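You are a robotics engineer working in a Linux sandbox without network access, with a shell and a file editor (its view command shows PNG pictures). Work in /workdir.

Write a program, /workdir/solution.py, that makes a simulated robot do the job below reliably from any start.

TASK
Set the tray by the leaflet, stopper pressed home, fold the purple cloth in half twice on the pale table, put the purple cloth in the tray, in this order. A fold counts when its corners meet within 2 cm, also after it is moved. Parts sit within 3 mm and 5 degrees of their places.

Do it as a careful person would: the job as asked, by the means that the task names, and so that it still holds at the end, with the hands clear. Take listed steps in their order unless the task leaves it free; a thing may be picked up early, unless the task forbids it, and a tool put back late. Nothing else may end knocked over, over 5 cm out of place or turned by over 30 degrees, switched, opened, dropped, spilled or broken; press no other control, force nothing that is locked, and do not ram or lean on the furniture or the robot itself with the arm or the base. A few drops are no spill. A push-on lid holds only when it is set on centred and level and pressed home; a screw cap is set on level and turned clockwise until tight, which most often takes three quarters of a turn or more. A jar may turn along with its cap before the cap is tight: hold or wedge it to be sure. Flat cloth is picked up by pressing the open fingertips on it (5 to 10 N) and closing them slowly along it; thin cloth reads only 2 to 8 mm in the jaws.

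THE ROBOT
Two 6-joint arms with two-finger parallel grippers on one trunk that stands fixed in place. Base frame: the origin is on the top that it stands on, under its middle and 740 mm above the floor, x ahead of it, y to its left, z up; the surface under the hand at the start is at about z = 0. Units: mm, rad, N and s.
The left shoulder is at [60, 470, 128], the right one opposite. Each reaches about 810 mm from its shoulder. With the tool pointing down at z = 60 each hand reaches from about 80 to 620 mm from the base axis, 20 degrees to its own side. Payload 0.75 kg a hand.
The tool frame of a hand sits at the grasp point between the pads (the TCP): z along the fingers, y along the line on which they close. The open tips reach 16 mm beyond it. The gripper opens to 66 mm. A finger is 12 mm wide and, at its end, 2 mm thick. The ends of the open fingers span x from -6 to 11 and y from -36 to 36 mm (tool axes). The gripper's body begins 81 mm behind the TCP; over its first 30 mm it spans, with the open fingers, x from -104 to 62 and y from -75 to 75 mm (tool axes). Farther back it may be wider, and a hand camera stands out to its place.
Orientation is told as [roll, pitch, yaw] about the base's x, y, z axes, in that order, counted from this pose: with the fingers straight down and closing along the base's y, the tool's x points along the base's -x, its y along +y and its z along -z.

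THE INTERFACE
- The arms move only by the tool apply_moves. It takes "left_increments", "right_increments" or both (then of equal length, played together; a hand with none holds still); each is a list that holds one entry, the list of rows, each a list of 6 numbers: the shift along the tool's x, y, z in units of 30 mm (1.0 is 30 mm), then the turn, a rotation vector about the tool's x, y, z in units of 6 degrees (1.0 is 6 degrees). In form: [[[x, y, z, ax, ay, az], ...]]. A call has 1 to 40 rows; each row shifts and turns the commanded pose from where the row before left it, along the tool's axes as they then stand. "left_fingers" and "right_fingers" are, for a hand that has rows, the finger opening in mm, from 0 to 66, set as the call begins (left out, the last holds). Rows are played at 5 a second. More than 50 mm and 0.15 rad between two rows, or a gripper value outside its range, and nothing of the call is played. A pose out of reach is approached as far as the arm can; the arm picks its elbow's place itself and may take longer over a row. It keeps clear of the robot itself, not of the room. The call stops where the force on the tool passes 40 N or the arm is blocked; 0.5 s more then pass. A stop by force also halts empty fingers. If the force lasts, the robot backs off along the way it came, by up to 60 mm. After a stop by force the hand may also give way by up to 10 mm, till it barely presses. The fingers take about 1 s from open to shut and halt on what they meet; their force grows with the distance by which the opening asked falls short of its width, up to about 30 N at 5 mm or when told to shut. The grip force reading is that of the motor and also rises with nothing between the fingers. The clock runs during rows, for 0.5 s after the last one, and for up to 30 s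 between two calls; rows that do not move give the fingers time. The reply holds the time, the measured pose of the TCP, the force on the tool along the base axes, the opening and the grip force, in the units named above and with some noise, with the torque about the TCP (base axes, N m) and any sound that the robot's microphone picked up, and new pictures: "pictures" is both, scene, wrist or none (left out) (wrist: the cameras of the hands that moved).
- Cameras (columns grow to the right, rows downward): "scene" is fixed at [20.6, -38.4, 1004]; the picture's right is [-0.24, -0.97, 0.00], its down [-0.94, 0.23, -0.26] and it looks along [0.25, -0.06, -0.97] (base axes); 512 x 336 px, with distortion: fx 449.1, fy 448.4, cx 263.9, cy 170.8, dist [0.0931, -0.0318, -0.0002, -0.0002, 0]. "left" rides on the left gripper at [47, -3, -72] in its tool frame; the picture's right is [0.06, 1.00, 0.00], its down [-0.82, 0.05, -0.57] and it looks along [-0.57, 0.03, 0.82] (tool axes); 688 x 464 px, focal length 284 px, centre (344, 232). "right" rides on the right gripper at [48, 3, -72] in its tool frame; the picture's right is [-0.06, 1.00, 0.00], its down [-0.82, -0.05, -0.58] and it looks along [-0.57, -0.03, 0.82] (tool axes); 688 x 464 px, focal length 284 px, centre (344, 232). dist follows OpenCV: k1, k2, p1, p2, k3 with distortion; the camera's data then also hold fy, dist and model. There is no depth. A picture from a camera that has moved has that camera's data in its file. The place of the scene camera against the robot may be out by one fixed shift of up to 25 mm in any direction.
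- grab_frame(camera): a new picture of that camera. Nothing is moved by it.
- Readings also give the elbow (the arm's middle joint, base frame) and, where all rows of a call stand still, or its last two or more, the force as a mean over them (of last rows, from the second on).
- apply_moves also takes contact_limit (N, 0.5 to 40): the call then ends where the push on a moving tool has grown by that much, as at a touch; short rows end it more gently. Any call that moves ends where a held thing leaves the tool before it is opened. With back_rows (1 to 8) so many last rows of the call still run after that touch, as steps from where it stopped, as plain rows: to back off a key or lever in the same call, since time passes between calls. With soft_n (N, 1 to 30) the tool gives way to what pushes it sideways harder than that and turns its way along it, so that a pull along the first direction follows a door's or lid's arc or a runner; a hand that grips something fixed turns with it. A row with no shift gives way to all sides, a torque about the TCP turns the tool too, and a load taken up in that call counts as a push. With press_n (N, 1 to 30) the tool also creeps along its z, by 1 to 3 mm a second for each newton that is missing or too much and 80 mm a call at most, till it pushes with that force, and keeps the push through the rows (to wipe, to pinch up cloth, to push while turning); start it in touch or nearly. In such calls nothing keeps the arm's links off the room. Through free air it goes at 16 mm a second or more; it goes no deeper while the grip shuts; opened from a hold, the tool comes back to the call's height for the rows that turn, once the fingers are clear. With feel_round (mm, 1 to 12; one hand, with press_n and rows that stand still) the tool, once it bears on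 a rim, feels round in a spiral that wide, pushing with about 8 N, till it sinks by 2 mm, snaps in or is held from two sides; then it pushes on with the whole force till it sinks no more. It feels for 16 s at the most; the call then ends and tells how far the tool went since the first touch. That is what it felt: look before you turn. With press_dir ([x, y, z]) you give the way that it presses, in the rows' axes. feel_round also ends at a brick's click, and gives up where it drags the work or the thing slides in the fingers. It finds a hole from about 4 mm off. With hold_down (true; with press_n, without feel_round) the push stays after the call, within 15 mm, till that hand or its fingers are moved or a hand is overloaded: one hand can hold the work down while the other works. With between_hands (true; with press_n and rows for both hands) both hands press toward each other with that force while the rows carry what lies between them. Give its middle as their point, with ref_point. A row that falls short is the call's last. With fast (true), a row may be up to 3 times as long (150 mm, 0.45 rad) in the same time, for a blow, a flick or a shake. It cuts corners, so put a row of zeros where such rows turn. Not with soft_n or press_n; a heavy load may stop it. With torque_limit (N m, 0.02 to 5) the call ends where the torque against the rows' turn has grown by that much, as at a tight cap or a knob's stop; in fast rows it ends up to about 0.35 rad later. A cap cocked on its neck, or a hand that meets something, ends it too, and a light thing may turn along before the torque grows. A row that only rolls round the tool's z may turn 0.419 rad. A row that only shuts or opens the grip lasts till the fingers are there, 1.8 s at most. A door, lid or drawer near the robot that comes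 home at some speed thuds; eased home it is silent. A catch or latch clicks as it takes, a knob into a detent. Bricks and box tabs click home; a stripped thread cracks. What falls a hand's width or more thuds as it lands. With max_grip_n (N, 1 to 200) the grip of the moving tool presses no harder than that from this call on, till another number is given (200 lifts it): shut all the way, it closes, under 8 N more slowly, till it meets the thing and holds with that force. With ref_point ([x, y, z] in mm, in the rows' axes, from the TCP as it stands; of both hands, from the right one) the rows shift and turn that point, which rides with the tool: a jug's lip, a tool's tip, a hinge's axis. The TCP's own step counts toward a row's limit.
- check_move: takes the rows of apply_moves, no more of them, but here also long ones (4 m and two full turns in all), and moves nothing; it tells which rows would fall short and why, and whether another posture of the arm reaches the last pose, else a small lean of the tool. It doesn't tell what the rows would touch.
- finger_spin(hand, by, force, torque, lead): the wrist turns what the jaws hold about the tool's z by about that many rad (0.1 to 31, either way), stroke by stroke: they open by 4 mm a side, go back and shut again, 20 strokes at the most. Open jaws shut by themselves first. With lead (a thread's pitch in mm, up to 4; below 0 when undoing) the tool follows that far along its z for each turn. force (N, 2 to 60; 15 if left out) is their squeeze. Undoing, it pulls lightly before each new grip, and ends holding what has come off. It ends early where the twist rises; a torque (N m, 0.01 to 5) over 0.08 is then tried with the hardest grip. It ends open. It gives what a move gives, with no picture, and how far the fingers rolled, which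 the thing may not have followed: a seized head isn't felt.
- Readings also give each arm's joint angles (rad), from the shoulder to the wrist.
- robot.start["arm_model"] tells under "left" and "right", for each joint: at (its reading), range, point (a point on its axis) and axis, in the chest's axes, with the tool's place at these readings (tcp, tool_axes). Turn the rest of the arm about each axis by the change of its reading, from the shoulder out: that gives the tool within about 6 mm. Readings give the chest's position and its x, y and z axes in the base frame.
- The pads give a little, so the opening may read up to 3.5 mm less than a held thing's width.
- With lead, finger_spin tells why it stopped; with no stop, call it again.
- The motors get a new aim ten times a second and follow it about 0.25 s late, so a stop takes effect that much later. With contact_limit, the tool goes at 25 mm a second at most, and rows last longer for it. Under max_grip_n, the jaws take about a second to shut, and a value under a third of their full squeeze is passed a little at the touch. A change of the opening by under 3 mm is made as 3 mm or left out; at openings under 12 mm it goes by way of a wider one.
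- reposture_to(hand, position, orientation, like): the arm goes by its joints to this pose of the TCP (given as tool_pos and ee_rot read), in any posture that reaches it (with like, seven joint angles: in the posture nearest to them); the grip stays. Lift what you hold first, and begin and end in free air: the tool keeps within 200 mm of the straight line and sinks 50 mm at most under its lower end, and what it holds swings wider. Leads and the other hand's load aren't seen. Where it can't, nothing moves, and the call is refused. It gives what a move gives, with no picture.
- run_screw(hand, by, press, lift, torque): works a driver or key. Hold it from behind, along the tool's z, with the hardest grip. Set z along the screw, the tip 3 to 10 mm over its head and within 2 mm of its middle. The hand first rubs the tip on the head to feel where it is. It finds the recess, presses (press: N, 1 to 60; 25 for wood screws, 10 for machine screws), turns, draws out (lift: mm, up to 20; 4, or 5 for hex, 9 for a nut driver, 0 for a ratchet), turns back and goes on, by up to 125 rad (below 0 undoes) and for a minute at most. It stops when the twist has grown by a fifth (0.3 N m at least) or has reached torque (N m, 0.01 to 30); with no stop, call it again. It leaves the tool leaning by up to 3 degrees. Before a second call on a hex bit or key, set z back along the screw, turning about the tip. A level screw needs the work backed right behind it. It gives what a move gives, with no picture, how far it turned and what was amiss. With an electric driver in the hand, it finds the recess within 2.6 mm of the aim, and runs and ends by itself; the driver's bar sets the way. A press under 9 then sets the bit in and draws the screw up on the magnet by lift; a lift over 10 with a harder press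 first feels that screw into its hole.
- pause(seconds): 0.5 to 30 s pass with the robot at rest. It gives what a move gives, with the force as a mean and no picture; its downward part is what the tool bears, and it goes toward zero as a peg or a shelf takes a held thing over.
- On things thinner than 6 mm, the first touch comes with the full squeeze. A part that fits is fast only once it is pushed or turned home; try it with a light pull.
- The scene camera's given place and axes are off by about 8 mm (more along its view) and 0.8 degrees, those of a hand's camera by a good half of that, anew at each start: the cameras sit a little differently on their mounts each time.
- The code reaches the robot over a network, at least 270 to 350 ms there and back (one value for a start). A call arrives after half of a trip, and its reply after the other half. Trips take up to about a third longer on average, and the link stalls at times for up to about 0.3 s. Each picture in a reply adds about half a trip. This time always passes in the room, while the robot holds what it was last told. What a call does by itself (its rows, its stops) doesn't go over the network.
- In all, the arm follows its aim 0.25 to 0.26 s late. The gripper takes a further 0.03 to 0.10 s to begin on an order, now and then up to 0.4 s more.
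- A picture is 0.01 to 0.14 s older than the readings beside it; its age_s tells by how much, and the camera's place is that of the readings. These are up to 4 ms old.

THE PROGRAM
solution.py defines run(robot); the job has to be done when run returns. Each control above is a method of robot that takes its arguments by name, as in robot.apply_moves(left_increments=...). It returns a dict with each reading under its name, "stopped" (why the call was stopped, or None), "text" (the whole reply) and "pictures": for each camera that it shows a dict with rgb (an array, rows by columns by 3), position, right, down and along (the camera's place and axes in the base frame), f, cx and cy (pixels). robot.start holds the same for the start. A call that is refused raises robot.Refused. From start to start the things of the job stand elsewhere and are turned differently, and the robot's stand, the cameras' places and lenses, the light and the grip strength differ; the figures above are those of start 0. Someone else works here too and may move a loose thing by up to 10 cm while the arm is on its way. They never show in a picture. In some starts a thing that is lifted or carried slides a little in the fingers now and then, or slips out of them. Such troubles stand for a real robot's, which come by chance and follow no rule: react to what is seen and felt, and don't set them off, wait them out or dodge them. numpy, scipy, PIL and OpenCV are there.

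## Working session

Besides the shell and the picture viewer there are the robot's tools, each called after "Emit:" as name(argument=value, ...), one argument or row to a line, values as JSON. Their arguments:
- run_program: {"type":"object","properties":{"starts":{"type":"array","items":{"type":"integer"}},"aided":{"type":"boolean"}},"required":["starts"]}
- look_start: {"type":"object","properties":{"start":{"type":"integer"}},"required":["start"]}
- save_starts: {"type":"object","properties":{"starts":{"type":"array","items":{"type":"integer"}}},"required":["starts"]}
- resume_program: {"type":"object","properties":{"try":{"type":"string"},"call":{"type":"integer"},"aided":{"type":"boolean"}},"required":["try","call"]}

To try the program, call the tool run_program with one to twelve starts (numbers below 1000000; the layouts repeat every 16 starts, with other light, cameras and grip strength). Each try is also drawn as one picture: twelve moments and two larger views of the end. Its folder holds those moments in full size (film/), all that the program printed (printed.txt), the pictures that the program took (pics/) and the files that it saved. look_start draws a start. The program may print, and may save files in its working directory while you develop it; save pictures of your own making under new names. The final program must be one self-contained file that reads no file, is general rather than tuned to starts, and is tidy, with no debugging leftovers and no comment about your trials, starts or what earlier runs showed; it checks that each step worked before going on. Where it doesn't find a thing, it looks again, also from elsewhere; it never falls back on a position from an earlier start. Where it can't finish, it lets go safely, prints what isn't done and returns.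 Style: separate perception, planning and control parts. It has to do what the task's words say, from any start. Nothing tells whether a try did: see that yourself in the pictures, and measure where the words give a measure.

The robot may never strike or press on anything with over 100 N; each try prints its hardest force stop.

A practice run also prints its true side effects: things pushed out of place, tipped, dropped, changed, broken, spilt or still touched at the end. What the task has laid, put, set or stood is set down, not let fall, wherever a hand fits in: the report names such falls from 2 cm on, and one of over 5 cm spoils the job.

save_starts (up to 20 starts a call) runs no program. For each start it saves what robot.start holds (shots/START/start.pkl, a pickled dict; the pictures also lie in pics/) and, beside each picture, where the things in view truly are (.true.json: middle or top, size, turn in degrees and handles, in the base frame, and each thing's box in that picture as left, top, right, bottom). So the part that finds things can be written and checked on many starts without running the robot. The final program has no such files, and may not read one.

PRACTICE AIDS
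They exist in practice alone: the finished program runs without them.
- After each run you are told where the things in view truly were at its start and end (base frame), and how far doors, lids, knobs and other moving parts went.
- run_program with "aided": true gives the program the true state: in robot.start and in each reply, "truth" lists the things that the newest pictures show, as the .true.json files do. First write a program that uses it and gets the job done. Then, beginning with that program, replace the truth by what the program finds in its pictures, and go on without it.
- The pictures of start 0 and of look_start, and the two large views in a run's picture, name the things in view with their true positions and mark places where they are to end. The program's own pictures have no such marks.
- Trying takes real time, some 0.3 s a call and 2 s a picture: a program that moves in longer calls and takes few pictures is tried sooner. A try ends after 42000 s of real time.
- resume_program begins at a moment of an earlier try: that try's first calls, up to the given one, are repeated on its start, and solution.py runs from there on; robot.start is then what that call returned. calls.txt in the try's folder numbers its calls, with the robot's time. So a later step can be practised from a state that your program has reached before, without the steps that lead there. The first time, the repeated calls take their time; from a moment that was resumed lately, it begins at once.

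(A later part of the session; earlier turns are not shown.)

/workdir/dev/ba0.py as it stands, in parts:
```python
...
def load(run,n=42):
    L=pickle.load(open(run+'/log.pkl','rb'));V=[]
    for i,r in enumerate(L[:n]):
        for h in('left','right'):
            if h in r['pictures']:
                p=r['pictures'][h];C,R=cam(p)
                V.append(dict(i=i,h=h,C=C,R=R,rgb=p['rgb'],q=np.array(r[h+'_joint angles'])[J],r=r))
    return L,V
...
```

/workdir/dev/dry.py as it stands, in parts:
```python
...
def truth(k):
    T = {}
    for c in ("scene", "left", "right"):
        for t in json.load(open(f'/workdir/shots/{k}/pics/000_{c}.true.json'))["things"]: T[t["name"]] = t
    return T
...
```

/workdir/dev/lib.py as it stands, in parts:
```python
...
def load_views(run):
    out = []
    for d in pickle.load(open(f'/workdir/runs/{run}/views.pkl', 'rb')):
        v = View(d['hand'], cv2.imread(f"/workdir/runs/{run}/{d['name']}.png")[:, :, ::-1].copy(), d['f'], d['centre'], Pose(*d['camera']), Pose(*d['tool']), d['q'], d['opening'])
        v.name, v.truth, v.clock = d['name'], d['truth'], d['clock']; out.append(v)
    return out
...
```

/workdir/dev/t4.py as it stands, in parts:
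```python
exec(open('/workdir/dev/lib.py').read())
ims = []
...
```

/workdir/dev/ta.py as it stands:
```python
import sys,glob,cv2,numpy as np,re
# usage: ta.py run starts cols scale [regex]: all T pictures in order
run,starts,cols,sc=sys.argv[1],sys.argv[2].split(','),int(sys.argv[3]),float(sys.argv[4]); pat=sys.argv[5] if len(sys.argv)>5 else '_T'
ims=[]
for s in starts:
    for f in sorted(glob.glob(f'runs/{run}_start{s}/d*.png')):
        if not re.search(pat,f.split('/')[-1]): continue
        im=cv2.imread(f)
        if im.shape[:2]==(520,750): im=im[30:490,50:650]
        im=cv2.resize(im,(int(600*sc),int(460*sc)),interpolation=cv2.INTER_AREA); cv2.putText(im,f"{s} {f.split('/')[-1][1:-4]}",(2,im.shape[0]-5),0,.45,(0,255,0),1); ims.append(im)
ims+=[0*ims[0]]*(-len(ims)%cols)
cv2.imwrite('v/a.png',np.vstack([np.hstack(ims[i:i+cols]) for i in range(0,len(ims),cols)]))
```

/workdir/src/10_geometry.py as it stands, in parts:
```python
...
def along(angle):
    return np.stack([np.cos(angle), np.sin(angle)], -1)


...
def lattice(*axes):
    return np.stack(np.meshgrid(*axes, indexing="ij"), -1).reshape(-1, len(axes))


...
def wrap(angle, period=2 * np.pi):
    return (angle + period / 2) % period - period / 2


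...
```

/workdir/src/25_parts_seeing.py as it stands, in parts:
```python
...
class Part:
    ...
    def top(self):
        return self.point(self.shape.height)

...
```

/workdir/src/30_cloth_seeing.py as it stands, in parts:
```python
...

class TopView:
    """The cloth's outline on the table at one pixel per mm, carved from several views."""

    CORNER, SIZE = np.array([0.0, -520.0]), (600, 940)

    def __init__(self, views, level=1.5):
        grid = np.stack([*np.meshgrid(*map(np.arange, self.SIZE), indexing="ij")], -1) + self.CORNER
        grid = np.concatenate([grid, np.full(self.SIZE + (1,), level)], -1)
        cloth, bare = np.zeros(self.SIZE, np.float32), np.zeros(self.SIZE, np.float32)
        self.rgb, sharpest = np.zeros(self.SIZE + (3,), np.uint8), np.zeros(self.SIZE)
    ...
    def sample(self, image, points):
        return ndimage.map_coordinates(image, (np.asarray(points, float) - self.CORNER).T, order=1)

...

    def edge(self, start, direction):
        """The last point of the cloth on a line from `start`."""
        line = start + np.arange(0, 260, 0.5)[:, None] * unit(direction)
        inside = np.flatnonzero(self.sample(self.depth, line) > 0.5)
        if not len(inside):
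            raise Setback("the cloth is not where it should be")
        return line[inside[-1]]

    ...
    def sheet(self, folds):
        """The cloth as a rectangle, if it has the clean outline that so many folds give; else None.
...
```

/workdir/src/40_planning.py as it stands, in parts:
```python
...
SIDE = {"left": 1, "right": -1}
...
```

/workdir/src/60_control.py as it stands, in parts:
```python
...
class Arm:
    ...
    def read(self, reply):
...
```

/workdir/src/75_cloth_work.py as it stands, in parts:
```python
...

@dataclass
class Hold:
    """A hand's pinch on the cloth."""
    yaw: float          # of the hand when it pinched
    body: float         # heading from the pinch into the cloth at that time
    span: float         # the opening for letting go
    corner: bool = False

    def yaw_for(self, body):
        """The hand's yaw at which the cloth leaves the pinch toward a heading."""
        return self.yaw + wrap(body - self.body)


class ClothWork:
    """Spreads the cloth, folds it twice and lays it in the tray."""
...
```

View /workdir/v/a.png

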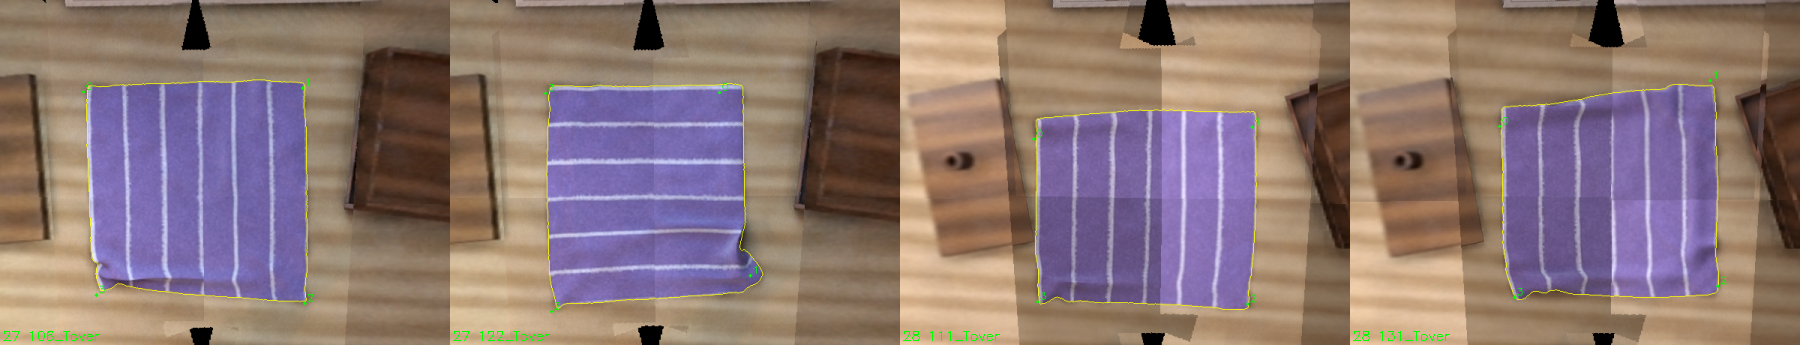

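```bash
cd /workdir && grep -h " pinch " runs/041*/log.txt | sed 's/^[0-9]* t=[0-9]* pinch //' | awk '{printf "%s | ", $0; if (NR%2==0) print ""}' | sed 's/(left)/L/g; s/(right)/R/g; s/[()]//g'; echo; nproc; free -g | head -2; ls runs | tr '\n' ' ' | cut -c1-1500
```

```text
R 40 [1.0 2.0 4.2] 13 7.9 6.6 2.1 | R 40 [1.7 0.8 1.9] 10.1 4.2 6 2.5 | 
L 40 [1.3 -4.3 3.8] 11.7 3.9 2.1 2.1 | R 40 [0.7 0.3 1.5] 9.8 8 2.9 2.2 | 
L 40 [-0.3 -1.0 1.3] 9.2 8.1 2.1 2.1 | R 40 [0.5 0.5 1.8] 10 8 3.6 2.5 | 
L 40 [-0.3 -1.8 1.6] 6.8 8.1 2.7 1.8 | L 40 [0.7 -1.4 2.7] 9.4 3.7 2.5 2.4 | 
R 40 [0.6 -0.3 2.0] 11.6 8.1 2.7 2.5 | L 40 [-0.3 -2.2 1.9] 23.9 8.1 7.6 5 | 
R 40 [-0.9 1.1 1.9] 8.6 8.1 3.9 3.8 | L 40 [0.6 -1.1 1.7] 15.1 8.1 2.7 2.5 | 
R 40 [-0.4 0.6 2.2] 10.1 4.5 2.1 2.1 | L 40 [-0.7 -0.3 1.3] 13.1 8.1 2.2 2.2 | 
R 40 [0.3 -0.4 1.9] 15.7 8 4.6 1.9 | R 40 [0.7 1.1 1.9] 10.2 8.2 3.3 2.2 | 
L 40 [0.5 -2.7 2.7] 6.3 8 3.3 3.3 | R 40 [0.0 1.3 1.7] 8.9 8.2 2.6 2.2 | 
L 40 [-0.0 -2.2 0.9] 6 8.3 2.2 2.2 | L 40 [0.1 -0.8 0.7] 15.4 8.1 2.6 1.3 | 
L 40 [0.3 -0.4 1.2] 9.9 8.2 3.1 1.5 | R 40 [-1.0 1.3 1.7] 10.1 4.2 6.2 2 | 
L 40 [0.8 -1.7 0.8] 8.6 8.3 2.2 2.2 | R 40 [-0.2 0.9 1.8] 8.6 8.2 3.7 2.6 | 
L 40 [0.5 -1.1 0.8] 6.5 4 1.8 1.8 | R 40 [-0.7 1.6 1.2] 10.4 8.2 2.2 2.2 | 
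L 40 [0.2 -0.8 0.8] 9.2 8.3 1.1 0.9 | L 44 [0.1 0.4 0.8] 10.5 8.2 4.6 2 | 
L 40 [1.2 -1.9 1.1] 12.1 8.1 3.4 2.1 | R 40 [0.4 2.7 5.0] 13 7.9 6.2 2.1 | 
L 40 [0.4 -1.3 3.3] 9.5 3.5 1.6 1.6 | R 40 [1.7 1.8 2.4] 9.7 8.1 2.2 1.6 | 
R 40 [-0.4 0.2 1.9] 11 8.2 2.2 2.2 | left right 44 [0.4 -1.2 3.5] 8.5 [0.5 2.1 1.9] 13.3 8.2 3.4 0 2.5 0 | 
R 48 [0.2 0.4 1.6] 12 4.4 9 8.7 | R 40 [0.6 0.6 1.8] 15.1 8.2 3.7 1.6 | 
L 40 [0.3 -2.8 3.7] 2.2 8 4 4 | R 40 [0.2 0.9 2.3] 12.9 8.2 2.8 2.5 | 
L 40 [1.3 -0.9 3.2] 14.3 8 4.7 2.5 | R 40 [0.3 1.5 2.1] 12.3 8.1 2.2 2.2 | 
L 40 [0.1 -1.7 3.2] 6.3 8 2.2 2.2 | R 40 [1.1 1.1 2.1] 12.5 8.2 2.5 2.2 | 
L 40 [0.8 -1.0 2.1] 17.1 8 2.3 2 | R 40 [0.1 1.5 2.8] 6.6 7.8 2.3 2.3 | 
R 40 [-0.2 1.8 2.8] 9 3.6 2 2 | R 40 [0.2 1.1 2.6] 9.7 3.6 1.7 1.7 | 
L 40 [0.8 -0.8 2.0] 12.3 8 2.3 2.3 | L 40 [0.1 -0.8 1.9] 12.8 8 2.3 2.3 | 
L 40 [1.0 -0.3 8.8] 1.7 3.9 0 0 | L 44 [3.1 -5.2 8.6] 2.9 7.9 1.9 0 | 
L 50 [1.0 -2.4 2.0] 11.2 4.5 1.6 1.6 | R 40 [-1.0 -2.1 1.7] 7 8.1 2.2 2.2 | 
R 40 [0.1 -0.2 1.6] 11.3 8.1 2.7 2.4 | R 40 [0.3 0.4 1.8] 11.6 8.1 3 1.6 | 
L 40 [-2.2 -2.7 2.4] 11.2 8.1 2.4 2.4 | R 40 [0.8 2.4 1.9] 9.5 4.1 9.7 9.5 | 
R 40 [0.4 0.6 1.8] 9.8 8 2.4 2.4 | 
2
               total        used        free      shared  buff/cache   available
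Mem:               3           0           3           0           0           3
002_start0 003_start0 003_start14 003_start3 004_start3 005_start11 006_start11 007_start11 008_start11 009_start11 010_start11 011_start11 012_start11 013_start11 014_start11 015_start11 016_start11 017_start11 018_start11 019_start11 020_start11 021_start11 022_start11 023_start11 024_start11 025_start2 026_start0 026_start1 026_start10 026_start15 026_start5 026_start7 027_start1 027_start15 027_start5 027_start7 028_start0 028_start15 028_start5 028_start7 029_start0 029_start15 029_start3 029_start5 029_start7 030_start0 030_start10 030_start12 030_start2 030_start4 030_start7 031_start2 032_start2 033_start1 033_start10 033_start13 033_start14 033_start3 033_start4 033_start6 033_start9 034_start9 035_start14 036_start14 037_start14 038_start14 039_start14 040_start16 040_start18 040_start21 040_start23 040_start24 040_start27 040_start28 040_start31 041_start16 041_start18 041_start19 041_start24 041_start27 041_start28 
```

```bash
cd /workdir && cat dev/x1.py dev/x5.py dev/wrap.py dev/dx.py; python3 -c "
import json;d=json.load(open([f for f in __import__('glob').glob('shots/0/**/*.true.json',recursive=True)][0]))
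for t in (d if isinstance(d,list) else d.get('things',d)):
    if 'cloth' in str(t.get('name')): print(t)"; pip list 2>/dev/null | head -40; which gcc g++ cc clang
```

```text
def state(robot, runs):
    c = robot.start["clock"]; key = min(runs, key=lambda k: abs(k - c)); run, job = runs[key]
    robot = Spy(robot); crew = resumed_crew(robot, run); job(crew, ClothWork(crew))
def measure(cw, tag, size):
    top = cw.overview(tag); r = top.rectangle(size); say("sheet", r.centre, np.array(r.size[:2]), np.degrees(r.yaw), r.support, *top.gaps(r)); return top, r
def prepare(cw, top, sheet, axis, way, span, inset=10):
    line = along(sheet.yaw + axis * np.pi / 2)
    ends = dict(zip(HANDS, sorted((top.edge(sheet.centre, s * line) - s * inset * line for s in (1, -1)), key=lambda e: -e @ (np.sin(way), np.cos(way)))))
    poses = fold_poses(cw.room, cw.arms, ends)
    for hand, pose in poses.items(): cw.crew.travel(hand, pose.shifted((0, SIDE[hand] * 110, 90)), opening=span)
    cw.rig.move({hand: pose.shifted(60 * UP) for hand, pose in poses.items()})
    return ends, poses
def nextvar(V):
    f = "/workdir/dev/counter"; k = int(open(f).read()); open(f, "w").write(str(k + 1)); say("VARIANT", k, V[k % len(V)]); return V[k % len(V)]
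def spread():
    c = corners(); return "spread %.0f" % max(dist(a, b) for a in c for b in c)
def scoop(cw, edge, out, depth, gap=9, tilt=4.0, pics=True):
    """inner finger `depth` inside the edge, outer one `gap` outside"""
    rig, arm = cw.rig, cw.arms["right"]; span = depth + gap; inner = edge - depth * along(out)
    yaw = arm.bearing(edge) + wrap(out + np.pi / 2 - arm.bearing(edge), np.pi)
    for lean in np.arange(0, .8, .05):
        axes = turn(tilt / span * at(along(out + np.pi / 2), 0)) @ hand_axes(yaw, lean, yaw + np.pi * (np.cos(yaw - arm.bearing(edge)) < 0))
        pose = tips_at(at(inner + span / 2 * along(out), 1.5), axes)
        if min(arm.margin(pose), arm.margin(pose.shifted(70 * UP))) > 0.1: break
    down = cw.touch_down({"right": pose}, span, 7)["right"]; say("down", arm.tips - pose.apply(TIPS), arm.force, lean)
    lead = 0.0
    for opening in np.linspace(span, 14, int((span - 14) / 7) + 2)[1:]:
        goal = down.shifted(at(((opening - span) / 2 - lead) * along(out), 0))
        rig.move({"right": goal}, fingers={"right": opening}, touching=True, rest=1, pictures="wrist" if pics else "none")
        err = (arm.tips[:2] - inner) @ along(out) - arm.opening / 2; lead = float(np.clip(lead + 0.7 * err, -4, 6))
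        say("step", opening, arm.opening, err, arm.tips[2], arm.force, cl()); pics and keep(rig.picture("right"), "step")
    rig.move({"right": goal.shifted(at(-4 * along(out), 0))}, fingers={"right": 0}, touching=True, rest=4); rig.fingers({"right": 0}, rows=2)
    rig.move({"right": arm.pose.shifted(12 * UP)}, step=8, rest=3, touching=True, pictures="wrist"); arm.rebase(None, None); keep(rig.picture("right"), "held")
    say("up", arm.opening, spread(), cl()); cw.holds["right"] = Hold(yaw, out + np.pi, 30)
def hang_and_lay(cw, body):
    room, arm, crew, tray = cw.room, cw.arms["right"], cw.crew, cw.room.tray; xy = arm.tips[:2]
    cw.carry({"right": [at(xy + 30 * along(body), 70), at(xy + 100 * along(body), 185)]}, {"right": body}, 15, 5); say("hung", spread(), cl())
    try: crew.look("left", Pose(np.array([300, 230, 150.]), hand_axes(-1.5, 0.7)))
    except Setback: pass
    goal_body = body + wrap(tray.yaw - body, np.pi / 2)
    c = tray.point(-45, 0); start, end = c + 82 * along(goal_body), c - 70 * along(goal_body)
    cw.carry({"right": [at(start, 185)]}, {"right": goal_body}, 15, 6); say("over", spread(), cl())
    cw.carry({"right": [at(start, 140), at(start + .3 * (end - start), 100), at(end, 16)]}, {"right": goal_body}, 15); say("laid", spread(), cl())
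    finish(cw)
def finish(cw):
    room, arm, c = cw.room, cw.arms["right"], cw.room.tray.point(-45, 0)
    cw.rig.fingers({"right": 26}); cw.rig.move({"right": backed_off(arm.pose, 90)}, step=15)
    cw.crew.look("right", leaning(room, arm, at(c - 40 * along(0), 150), hand_axes(0)), opening=66)
    say("end", arm.opening, spread(), cl())
def carry(crew, cw):
    side, depth = nextvar([(0, 26), (0, 50), (1, 26), (2, 26)])
    top, r = measure(cw, "a", (147, 147)); crew.park("left")
    out = r.yaw + side * np.pi / 2; edge = top.edge(r.centre, along(out))
    scoop(cw, edge, out, depth); hang_and_lay(cw, out + np.pi)
def run(robot): state(robot, {774: ("033_start14", carry)})
_run = run
def run(robot):
    import traceback
    try: _run(robot)
    except Exception as e:
        open("trace.txt", "w").write(traceback.format_exc()); print("EXC", repr(e), [f.name + ":" + str(f.lineno) for f in traceback.extract_tb(e.__traceback__)][2:])
exec(open('/workdir/dev/dryc.py').read())
exec(open('/workdir/dev/x1.py').read()); exec(open('/workdir/dev/' + sys.argv[3]).read())
def scene(*a): pass
def corners(): return np.zeros((4,3))
DEV["truth"] = {"purple cloth": None}
def job(cw):
    POLY[0] = cw.centre + (50, 10) + np.array([(1, 1), (1, -1), (-1, -1), (-1, 1)]) * 73; carry(cw.crew, cw)
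each(job)
{'name': 'purple cloth', 'centre': [379.0, -25.0, 21.0], 'corners': [[286.0, 13.0, 11.0], [365.0, -100.0, 5.0], [445.0, -55.0, 3.0], [369.0, 97.0, 2.0]], 'top_z': 65.0, 'own_corners': [[407.0, 13.0, 3.0], [388.0, -100.0, 1.0], [336.0, 37.0, 21.0], [369.0, 97.0, 2.0]], 'lies_open': 0.22, 'box': [174, 118, 255, 186]}which: no gcc in (/usr/local/sbin:/usr/local/bin:/usr/sbin:/usr/bin:/sbin:/bin)
which: no g++ in (/usr/local/sbin:/usr/local/bin:/usr/sbin:/usr/bin:/sbin:/bin)
which: no cc in (/usr/local/sbin:/usr/local/bin:/usr/sbin:/usr/bin:/sbin:/bin)
which: no clang in (/usr/local/sbin:/usr/local/bin:/usr/sbin:/usr/bin:/sbin:/bin)
```

```bash
cd /workdir && for s in 16 18; do echo == $s; grep -E "SPREAD|line|pair|SETBACK" runs/041_start$s/log.txt | cut -c1-130 | sed 's/ cloth//; s/ open.*//' | head -24; done; python3 dev/ta.py 041 18 5 0.6
```

```text
== 16
176 t=433 SPREAD 0 right [343 -84] True 14 (298 -26 1) (319 -67 1) (219 -133 1) (175 -78 1)
190 t=478 line right 216 False (273 -296 30) (225 -202 20) (155 -208 1) (267 -165 1)
204 t=517 line left 343 False (248 66 1) (193 -12 5) (248 180 9) (257 274 30)
218 t=561 line right 338 True (205 -222 12) (259 -343 19) (283 -116 1) (252 -18 7)
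232 t=603 line left 354 True (254 74 1) (258 -46 1) (247 103 3) (245 289 65)
236 t=624 line left 348 True (252 58 8) (247 -29 1) (224 69 1) (247 287 65)
250 t=667 line right 366 False (231 -190 4) (241 -319 22) (256 -176 1) (222 8 3)
264 t=709 line left 362 True (238 87 1) (218 -40 1) (209 61 1) (246 288 71)
264 t=709 SETBACK no two corners of the can be found
281 t=765 SPREAD 1 left [244 74] True 15 (276 38 1) (243 79 10) (266 17 2) (278 71 19)
293 t=804 line left 255 True (318 89 1) (271 33 1) (230 230 48) (254 257 21)
306 t=846 line right 288 False (253 -314 11) (264 -204 12) (247 -91 22) (299 -70 12)
320 t=887 line left 294 False (261 48 1) (285 107 2) (243 248 50) (262 259 34)
332 t=928 line right 289 False (226 -311 18) (217 -247 1) (276 -64 21) (308 -96 1)
346 t=969 line left 329 False (263 -22 6) (284 31 41) (257 290 54) (166 64 1)
358 t=1006 line right 326 False (241 -354 25) (242 -200 8) (217 -40 1) (232 -176 1)
370 t=1045 line left 373 False (296 -71 1) (235 99 4) (228 289 33) (241 76 1)
381 t=1071 SETBACK no two corners of the can be found
385 t=1081 END (folding the and putting it in the tray) TRUE pairs 24 171 max 375 cloth (290 -88 3) (235 99 4) (229 282 1) (
== 18
157 t=374 SPREAD 0 right [291 -88] True 18 (344 39 3) (346 -89 1) (331 1 36) (296 84 1)
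167 t=417 line right 217 True (284 -137 1) (234 -209 1) (249 -235 86) (266 -107 1)
182 t=461 line left 269 True (247 309 41) (197 139 1) (173 55 1) (235 327 61)
196 t=504 line right 393 True (219 67 7) (217 -145 1) (242 -317 48) (265 -99 1)
210 t=547 pair 277 (387 180 9) (245 19 1) (408 -179 23) (177 -3 7)
225 t=590 sheet 0 [267 -3.1] [-8.0 -5.0] -1.58 0.64 [4.0 18.6 6.7 12.6] [11.3 10.0 4.4 3.1] TRUE pairs 252 273 max 400
225 t=590 SPREAD 1 left [153 144] True 14 (404 141 1) (388 -147 15) (116 -137 1) (152 146 10)
235 t=630 line left 340 True (222 86 1) (307 -15 1) (201 125 2) (237 299 56)
249 t=669 line right 344 True (263 -69 2) (259 -276 9) (222 -200 1) (205 18 15)
262 t=711 line left 372 False (294 83 11) (282 -56 4) (229 135 1) (243 309 71)
276 t=754 line right 355 True (234 -92 7) (251 -330 58) (226 -153 4) (301 25 13)
280 t=777 line right 358 True (235 -96 1) (251 -331 57) (233 -136 1) (300 27 14)
295 t=817 line left 374 False (256 72 10) (269 -59 9) (214 101 6) (242 303 74)
307 t=858 line right 379 True (229 -126 12) (245 -321 71) (239 -141 3) (263 53 15)
326 t=914 pair 216 (244 17 7) (408 -179 49) (234 -40 1) (377 172 2)
326 t=914 SETBACK no two corners of the can be found
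330 t=928 END (folding the and putting it in the tray) TRUE pairs 55 229 max 369 cloth (273 -302 11) (283 -434 223) (219 -31
```

View /workdir/v/a.png

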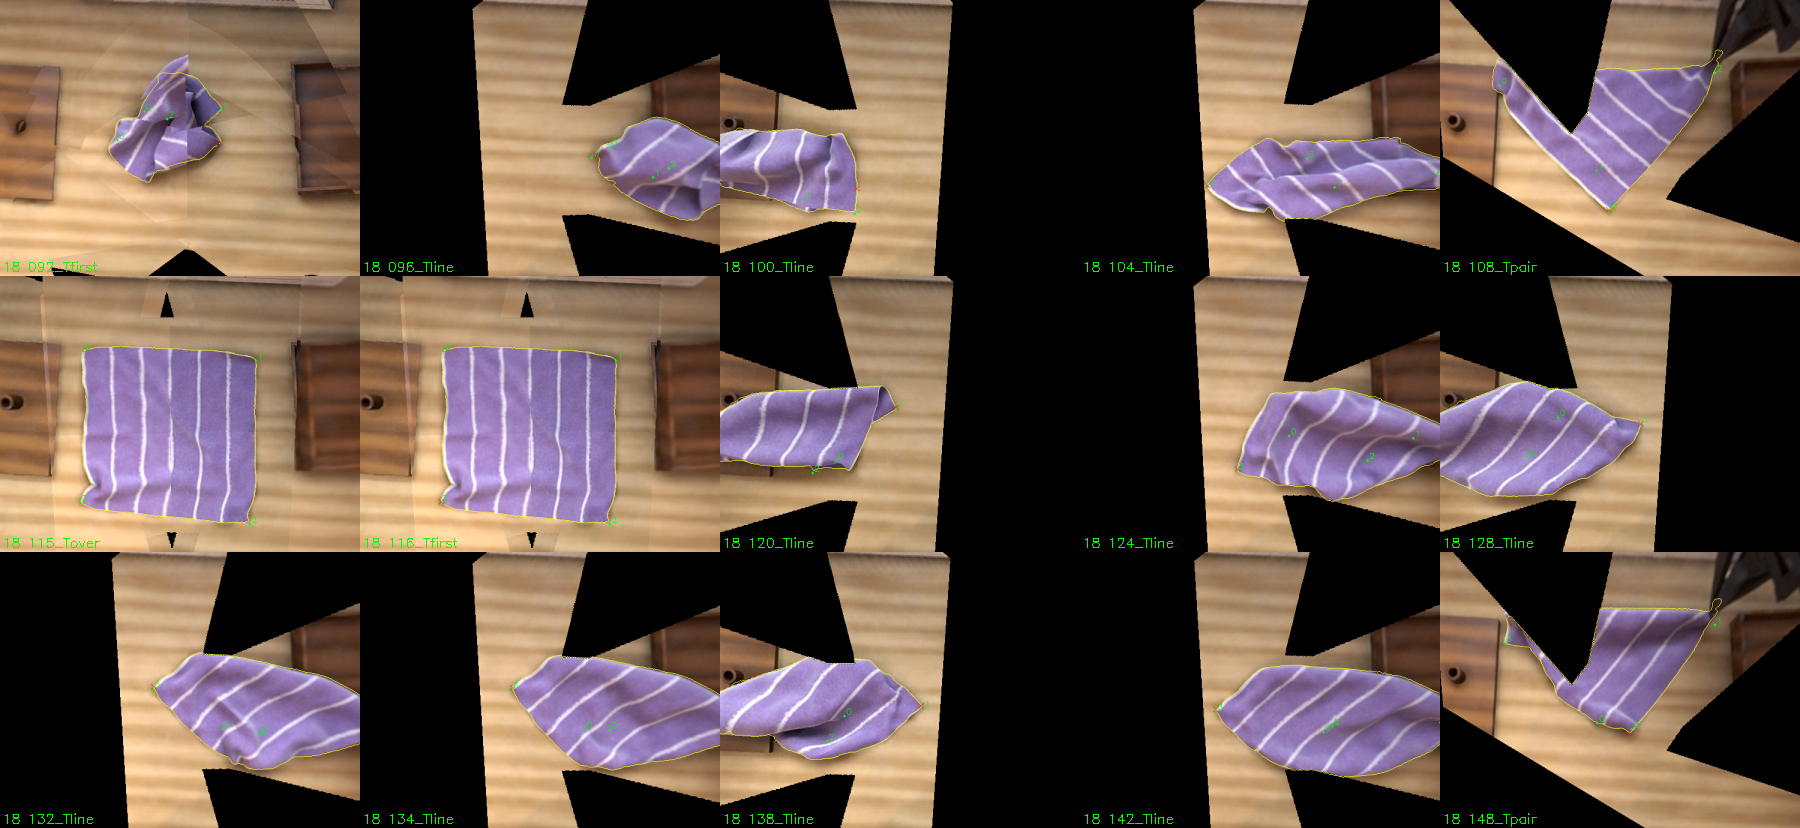

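```bash
cd /workdir
cat dev/lib.py | head -80; ls runs/033_start9 | head -150 | tail -60 | tr '\n' ' '
```

```text
import glob, pickle, sys
exec("".join(open(f).read() for f in sorted(glob.glob('/workdir/src/[0-8]*.py'))))
def load_views(run):
    out = []
    for d in pickle.load(open(f'/workdir/runs/{run}/views.pkl', 'rb')):
        v = View(d['hand'], cv2.imread(f"/workdir/runs/{run}/{d['name']}.png")[:, :, ::-1].copy(), d['f'], d['centre'], Pose(*d['camera']), Pose(*d['tool']), d['q'], d['opening'])
        v.name, v.truth, v.clock = d['name'], d['truth'], d['clock']; out.append(v)
    return out
def circle3(c, r, z, n=40): return np.array([[c[0] + r * np.cos(a), c[1] + r * np.sin(a), z] for a in np.linspace(0, 6.283, n)])
def rect3(t, z, key='centre'):
    a = np.radians(t['yaw']); u, w = along(a) * t['size'][0] / 2, along(a + np.pi / 2) * t['size'][1] / 2; c = np.array(t[key][:2])
    return np.array([at(c + i * u + j * w, z) for i, j in ((1, 1), (1, -1), (-1, -1), (-1, 1), (1, 1))])
def draw(v, curves, S=2, gamma=0.8, colour=(0, 255, 0)):
    im = (255 * (cv2.resize(v.rgb[:, :, ::-1], None, fx=S, fy=S, interpolation=cv2.INTER_CUBIC) / 255.) ** gamma).astype(np.uint8)
    for c in curves:
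        p = (v.project(c) + .5) * S - .5
        if len(p) == 1: cv2.circle(im, tuple(np.round(p[0]).astype(int)), 2, colour, -1)
        else: cv2.polylines(im, [np.round(p * 16).astype(np.int32)], False, colour, 1, cv2.LINE_AA, 4)
    return im
def recal(run):
    """views of a run, with poses from a fresh calibration on its survey"""
    st = pickle.load(open("/workdir/shots/0/start.pkl", "rb")); arms = {h: Arm(h, st) for h in HANDS}; vs = load_views(run); f = f"/workdir/runs/{run}/recal.pkl"
    if not os.path.exists(f):
        sv = [v for v in vs if "survey" in v.name]
        cal = Calibration(sv, {h: a.chain for h, a in arms.items()}, {h: [v.tool.inverse() @ v.camera for v in sv if v.hand == h][0] for h in HANDS}); cal.solve()
        pickle.dump(({h: (cal.result(h)[0], cal.result(h)[1].p, cal.result(h)[1].R) for h in HANDS}, cal.points), open(f, "wb"))
    c, pts = pickle.load(open(f, "rb"))
    for v in vs: v.tool = arms[v.hand].chain.forward(v.q + c[v.hand][0]); v.camera = v.tool @ Pose(*c[v.hand][1:])
    return vs, pts
def crop(v, P, half=45, S=5, curves=(), gamma=0.8):
    im = np.pad(draw(v, curves, S, gamma), ((half * S,) * 2, (half * S,) * 2, (0, 0))); c = np.clip(v.project(P), 0, (687, 463)).astype(int) * S
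    return im[c[1]:c[1] + 2 * half * S, c[0]:c[0] + 2 * half * S]
def sheet(ims, cols, name="v/a.png"):
    ims = list(ims) + [0 * ims[0]] * (-len(ims) % cols); cv2.imwrite("/workdir/" + name, np.vstack([np.hstack(ims[i:i + cols]) for i in range(0, len(ims), cols)]))
class Mock:
    """kinematic stand-in: follows rows exactly, shows the start pictures"""
    class Refused(Exception): pass
    def __init__(s, k=0):
        s.start = pickle.load(open(f"/workdir/shots/{k}/start.pkl", "rb")); s.arms = {h: Arm(h, s.start) for h in HANDS}; s.state = dict(s.start, text="", stopped=None)
        s.cmd = {h: a.chain.forward(a.command) for h, a in s.arms.items()}; s.rows = 0
    def apply_moves(s, **kw):
        for h, a in s.arms.items():
            for r in kw.get(h + "_increments", [[]])[0]:
                r = np.array(r); assert np.linalg.norm(r[:3]) * 30 <= 50 and np.linalg.norm(r[3:]) * np.radians(6) <= .15
                s.cmd[h] = s.cmd[h] @ Pose(r[:3] * 30, turn(r[3:] * np.radians(6))); s.rows += 1
                q = a.chain.inverse(s.cmd[h]); sag, fr = a.lag(q); a.q = np.clip(a.q, q - sag - fr, q - sag + fr)
            p = a.chain.forward(a.q); s.state[h + "_tool_pos"] = p.p; s.state[h + "_ee_rot"] = Rotation.from_matrix(p.R @ TOOL_DOWN).as_euler("xyz")
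            s.state[h + "_joint angles"] = np.insert(a.q, 2, 0); s.state[h + "_opening"] = max(2.0, kw.get(h + "_fingers", s.state[h + "_opening"]))
        return dict(s.state)
    def grab_frame(s, camera): return dict(s.state)
    def pause(s, seconds): return dict(s.state)
d066_look_right.png d067_look_right.png d068_check_right.png d069_look_right.png d070_look_right.png d071_look_left.png d072_look_left.png d073_look_left.png d074_held_left.png d075_held_left.png d076_check_left.png d077_look_left.png d078_look_left.png d079_look_right.png d080_look_right.png d081_look_right.png d082_held_right.png d083_look_right.png d084_look_right.png d085_look_right.png d086_held_right.png d087_held_right.png d088_held_right.png d089_check_right.png d090_look_right.png d091_look_right.png d092_start_left.png d093_start_right.png d094_start_left.png d095_start_right.png d096_Tstart.png d097_close_left.png d098_aim.png d099_close_right.png d100_Tline.png d101_close_right.png d102_aim.png d103_close_right.png d104_aim.png d105_close_left.png d106_Tline.png d107_close_left.png d108_aim.png d109_close_left.png d110_Tpair.png d111_close_left.png d112_aim.png d113_lay1_left.png d114_lay1_right.png d115_lay1_left.png d116_lay1_right.png d117_Tlay1.png d118_Tends.png film.png log.txt printed.txt room.pkl solution.py trace.txt views.pkl 
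```

```bash
cd /workdir && cat dev/dryc.py dev/dc2.py
```

```text
import sys; __name__ = "x"
exec(open('/workdir/dev/dry.py').read())
def show_top(*a, **k): pass
def scene(*a): pass
_TV = TopView
def fake_top(poly):
    t = _TV.__new__(_TV); m = np.zeros(_TV.SIZE, np.uint8); cv2.fillPoly(m, [(np.array(poly) - _TV.CORNER)[:, ::-1].astype(np.int32)], 1)
    t.cloth = m > 0; t.bare = ~t.cloth; t.depth = ndimage.distance_transform_edt(t.cloth) - ndimage.distance_transform_edt(t.bare); t.outline = max(cv2.findContours(m, 0, 1)[0], key=len)[:, 0, ::-1] + _TV.CORNER; return t
POLY = [None]; RNG = np.random.default_rng(1)
def TopView(views, level=0): return fake_top(POLY[0])
DEV["clock"] = 0
def wrapm(name, after=None, before=None):
    f = getattr(ClothWork, name)
    def g(s, *a, **k):
        before and before(s, *a, **k); r = f(s, *a, **k); after and after(s, *a, **k); return r
    setattr(ClothWork, name, g)
def box(c, u, v, yaw=0.0): s = Slab((0, 0, 0), np.array(c, float), yaw); return [s.point(a * u, b * v) for a, b in QUADRANTS]
def a1(s, paths, *a):
    h = list(paths)[0]
    if len(paths) == 1 and abs(paths[h][-1][2] - 50) < 1: p = s.arms[h].tips[:2]; d = SIDE[h]; POLY[0] = p + np.array([(0, 0), (70, -285 * d), (0, -355 * d), (-70, -285 * d)])
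def a2(s, half, length, start, end, height, bodies):
    y = s.centre[1]; w = np.sign(end - start)
    POLY[0] = [(end, y + 200), (end - 205, y), (end, y - 200)] if length < 220 else box((end - 130 * w, y), 144, 144, RNG.uniform(-.08, .08))
def a3(s, top, sheet, folds):
    c = s.centre; POLY[0] = box(c + (5, 43 * (1 if c[1] > -25 else -1)), 145, 73, RNG.uniform(-.08, .08)) if folds == 0 else box((c[0] + 68, max(c[1] - 70, -60)), 73, 73, RNG.uniform(-.12, .12))
def a4(s, *a): b = s.room.compartment; POLY[0] = box(b.centre, 73, 73, b.yaw)
def a5(s, *a): s.arms["right"].opening = 3.8
wrapm("carry", a1); wrapm("lay_with_both", a2); wrapm("fold", a3); wrapm("stow", a4); wrapm("scoop", a5)
def hands_gap(crew):
    a, b = (crew.arms[h].pose.apply(hand_points(crew.arms[h].opening)) for h in HANDS); return cKDTree(a).query(b)[0].min()
def watch(crew):
    send = crew.rig._send; worst = [999, 999]
    def f(rows, fingers=None, **o):
        n = len(next(iter(rows.values())))
        for k in range(n):
            r = send({h: v[k:k + 1] for h, v in rows.items()}, fingers, **o)
            if k % 2 == 0 or k == n - 1:
                c = culprit(crew); g = hands_gap(crew), c[0]
                for i in (0, 1):
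                    if g[i] < worst[i]: worst[i] = round(g[i]); worst.append((i, [q.name for q in traceback.extract_stack() if q.name not in ("g", "f", "move", "each", "<module>", "job", "fold_and_stow")] + [c[1:]]))
        return r
    crew.rig._send = f; return worst
def ready(k):
    crew, T = fake_crew(k); w = TrayWork.__new__(TrayWork); w.room = crew.room
    for s in SEATS: crew.room.parts[s] = w.home(s)
    POLY[0] = np.array(T["purple cloth"]["corners"])[:, :2]; crew.park(*HANDS); crew.room.cloth = None; return crew
def each(job):
  for k in eval(sys.argv[1]):
    try:
        crew = ready(k); worst = watch(crew); cw = ClothWork(crew); r = job(cw)
        print(k, "ok", r, cw.centre, crew.rig.robot.rows, worst[:2], [[w[1] for w in worst[2:] if w[0] == i][-1] for i in (0, 1) if worst[i] < (22, 8)[i]])
    except Exception as e: print(k, "EXC", repr(e), [f.name + ":" + str(f.lineno) for f in traceback.extract_tb(e.__traceback__) if f.name != "g"][2:])
def culprit(crew):
    r = crew.room; out = []
    for h, a in crew.arms.items():
        P = a.pose.apply(hand_points(a.opening))
        d = dict(pole=(np.hypot(P[:, 0], P[:, 1]) - np.where(P[:, 2] < 110, 48, 28)).min(), leaf=r.leaflet.distance(P).min(), tray=np.maximum(r.tray.distance(P), -r.compartment.aside(P)).min(), parts=min(p.distance(P).min() for p in r.parts.values()), board=r.board.distance(P).min() if r.board else 999, shirt=r.shirt.distance(P).min() if r.shirt else 999)
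        k = min(d, key=d.get); out.append((d[k], h, k, a.tips.round()))
    return min(out, key=lambda o: o[0])
exec(open('/workdir/dev/dryc.py').read())
def job(cw): return cw.fold_and_stow(cw.wide_view(), lambda: None)
each(job)
```

```bash
cd /workdir && cp -r src dev/src_041 && python3 - <<'E'
import re
s=open('src/30_cloth_seeing.py').read()
s=s.replace('''class TopView:
''','''@dataclass
class Corner:
    """The place where two hems meet at a right angle, or would if the tip were not curled."""
    point: np.ndarray
    bisector: float

    def hem(self, toward):
        """The headings along the hem that runs more toward a direction, and from it into the cloth."""
        side = np.sign(wrap(toward - self.bisector))
        return self.bisector + side * np.pi / 4, self.bisector - side * np.pi / 4


class TopView:
''')
s=s.replace('''    def edge(self, start, direction):''','''    def weave(self, point, radius):
        """The heading of the stripes round a point, to which all hems run parallel or square."""
        pale = ndimage.gaussian_filter(self.rgb[..., 1] / (self.rgb[..., 2] + 1.0), 1.5)
        spots = self.spots[np.linalg.norm(self.spots - point, axis=1) < radius]
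        spots = spots[self.sample(self.depth, spots) > 7]
        dx, dy = (self.sample(slope, spots) for slope in np.gradient(pale))
        return np.angle(-np.sum((dx + 1j * dy) ** 2)) / 2

    def corner(self, tip):
        """The corner at a tip of the outline."""
        inward = self.inward(tip, 60)
        bisector = inward + wrap(self.weave(tip, 80) + np.pi / 4 - inward, np.pi / 2)
        axes = along(bisector + np.array([np.pi / 4, -np.pi / 4]))
        points = self.outline[np.linalg.norm(self.outline - tip, axis=1) < 60]
        return Corner(np.percentile(points @ axes.T, 10, axis=0) @ axes, bisector)

    def edge(self, start, direction):''')
open('src/30_cloth_seeing.py','w').write(s)
E
cat > dev/c1.py <<'E'
exec(open('/workdir/dev/lib.py').read())
def say(*a): pass
ims=[]
for run in sorted(glob.glob('/workdir/runs/'+sys.argv[1])):
    run=run.split('/')[-1]; vs={int(v.name[1:4]):v for v in load_views(run)}
    for f in sorted(glob.glob(f'/workdir/runs/{run}/d*_{sys.argv[2]}.png')):
        n=int(f.split('/')[-1][1:4]); v=vs[n-1]; top=TopView([v]); side=-SIDE[v.hand]
        tip=top.tip((0,-side) if sys.argv[2]=='Tline' else (-1,0)); T=np.array(v.truth['purple cloth']['own_corners'])
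        if sys.argv[2]=='Tline' and np.ptp(T[:,1])<300: continue
        c=top.corner(tip); S=1.5; R=60; mid=tip+35*along(c.bisector)
        g=mid+(lattice(np.arange(180),np.arange(180)).reshape(180,180,2)[::-1,::-1]-90)/S
        im=cv2.remap(top.rgb[:,:,::-1].copy(),(g-top.CORNER)[...,::-1].astype(np.float32),None,1)
        px=lambda p:tuple(np.round(89-(np.array(p[:2])-mid)[::-1]*S).astype(int))
        for a in (-1,1): cv2.line(im,px(c.point),px(c.point+72*along(c.bisector+a*np.pi/4)),(0,255,255),1)
        for k,t in enumerate(T): cv2.circle(im,px(t),2,(0,255,0),-1); cv2.putText(im,str(k),px(t+3),0,.4,(0,255,0),1)
        cv2.putText(im,f"{run[9:]} {n}",(2,175),0,.4,(0,0,255),1); ims.append(im)
sheet(ims,10); print(len(ims))
E
python3 dev/c1.py '0[34][31]_start*' Tline
```

```text
38
```

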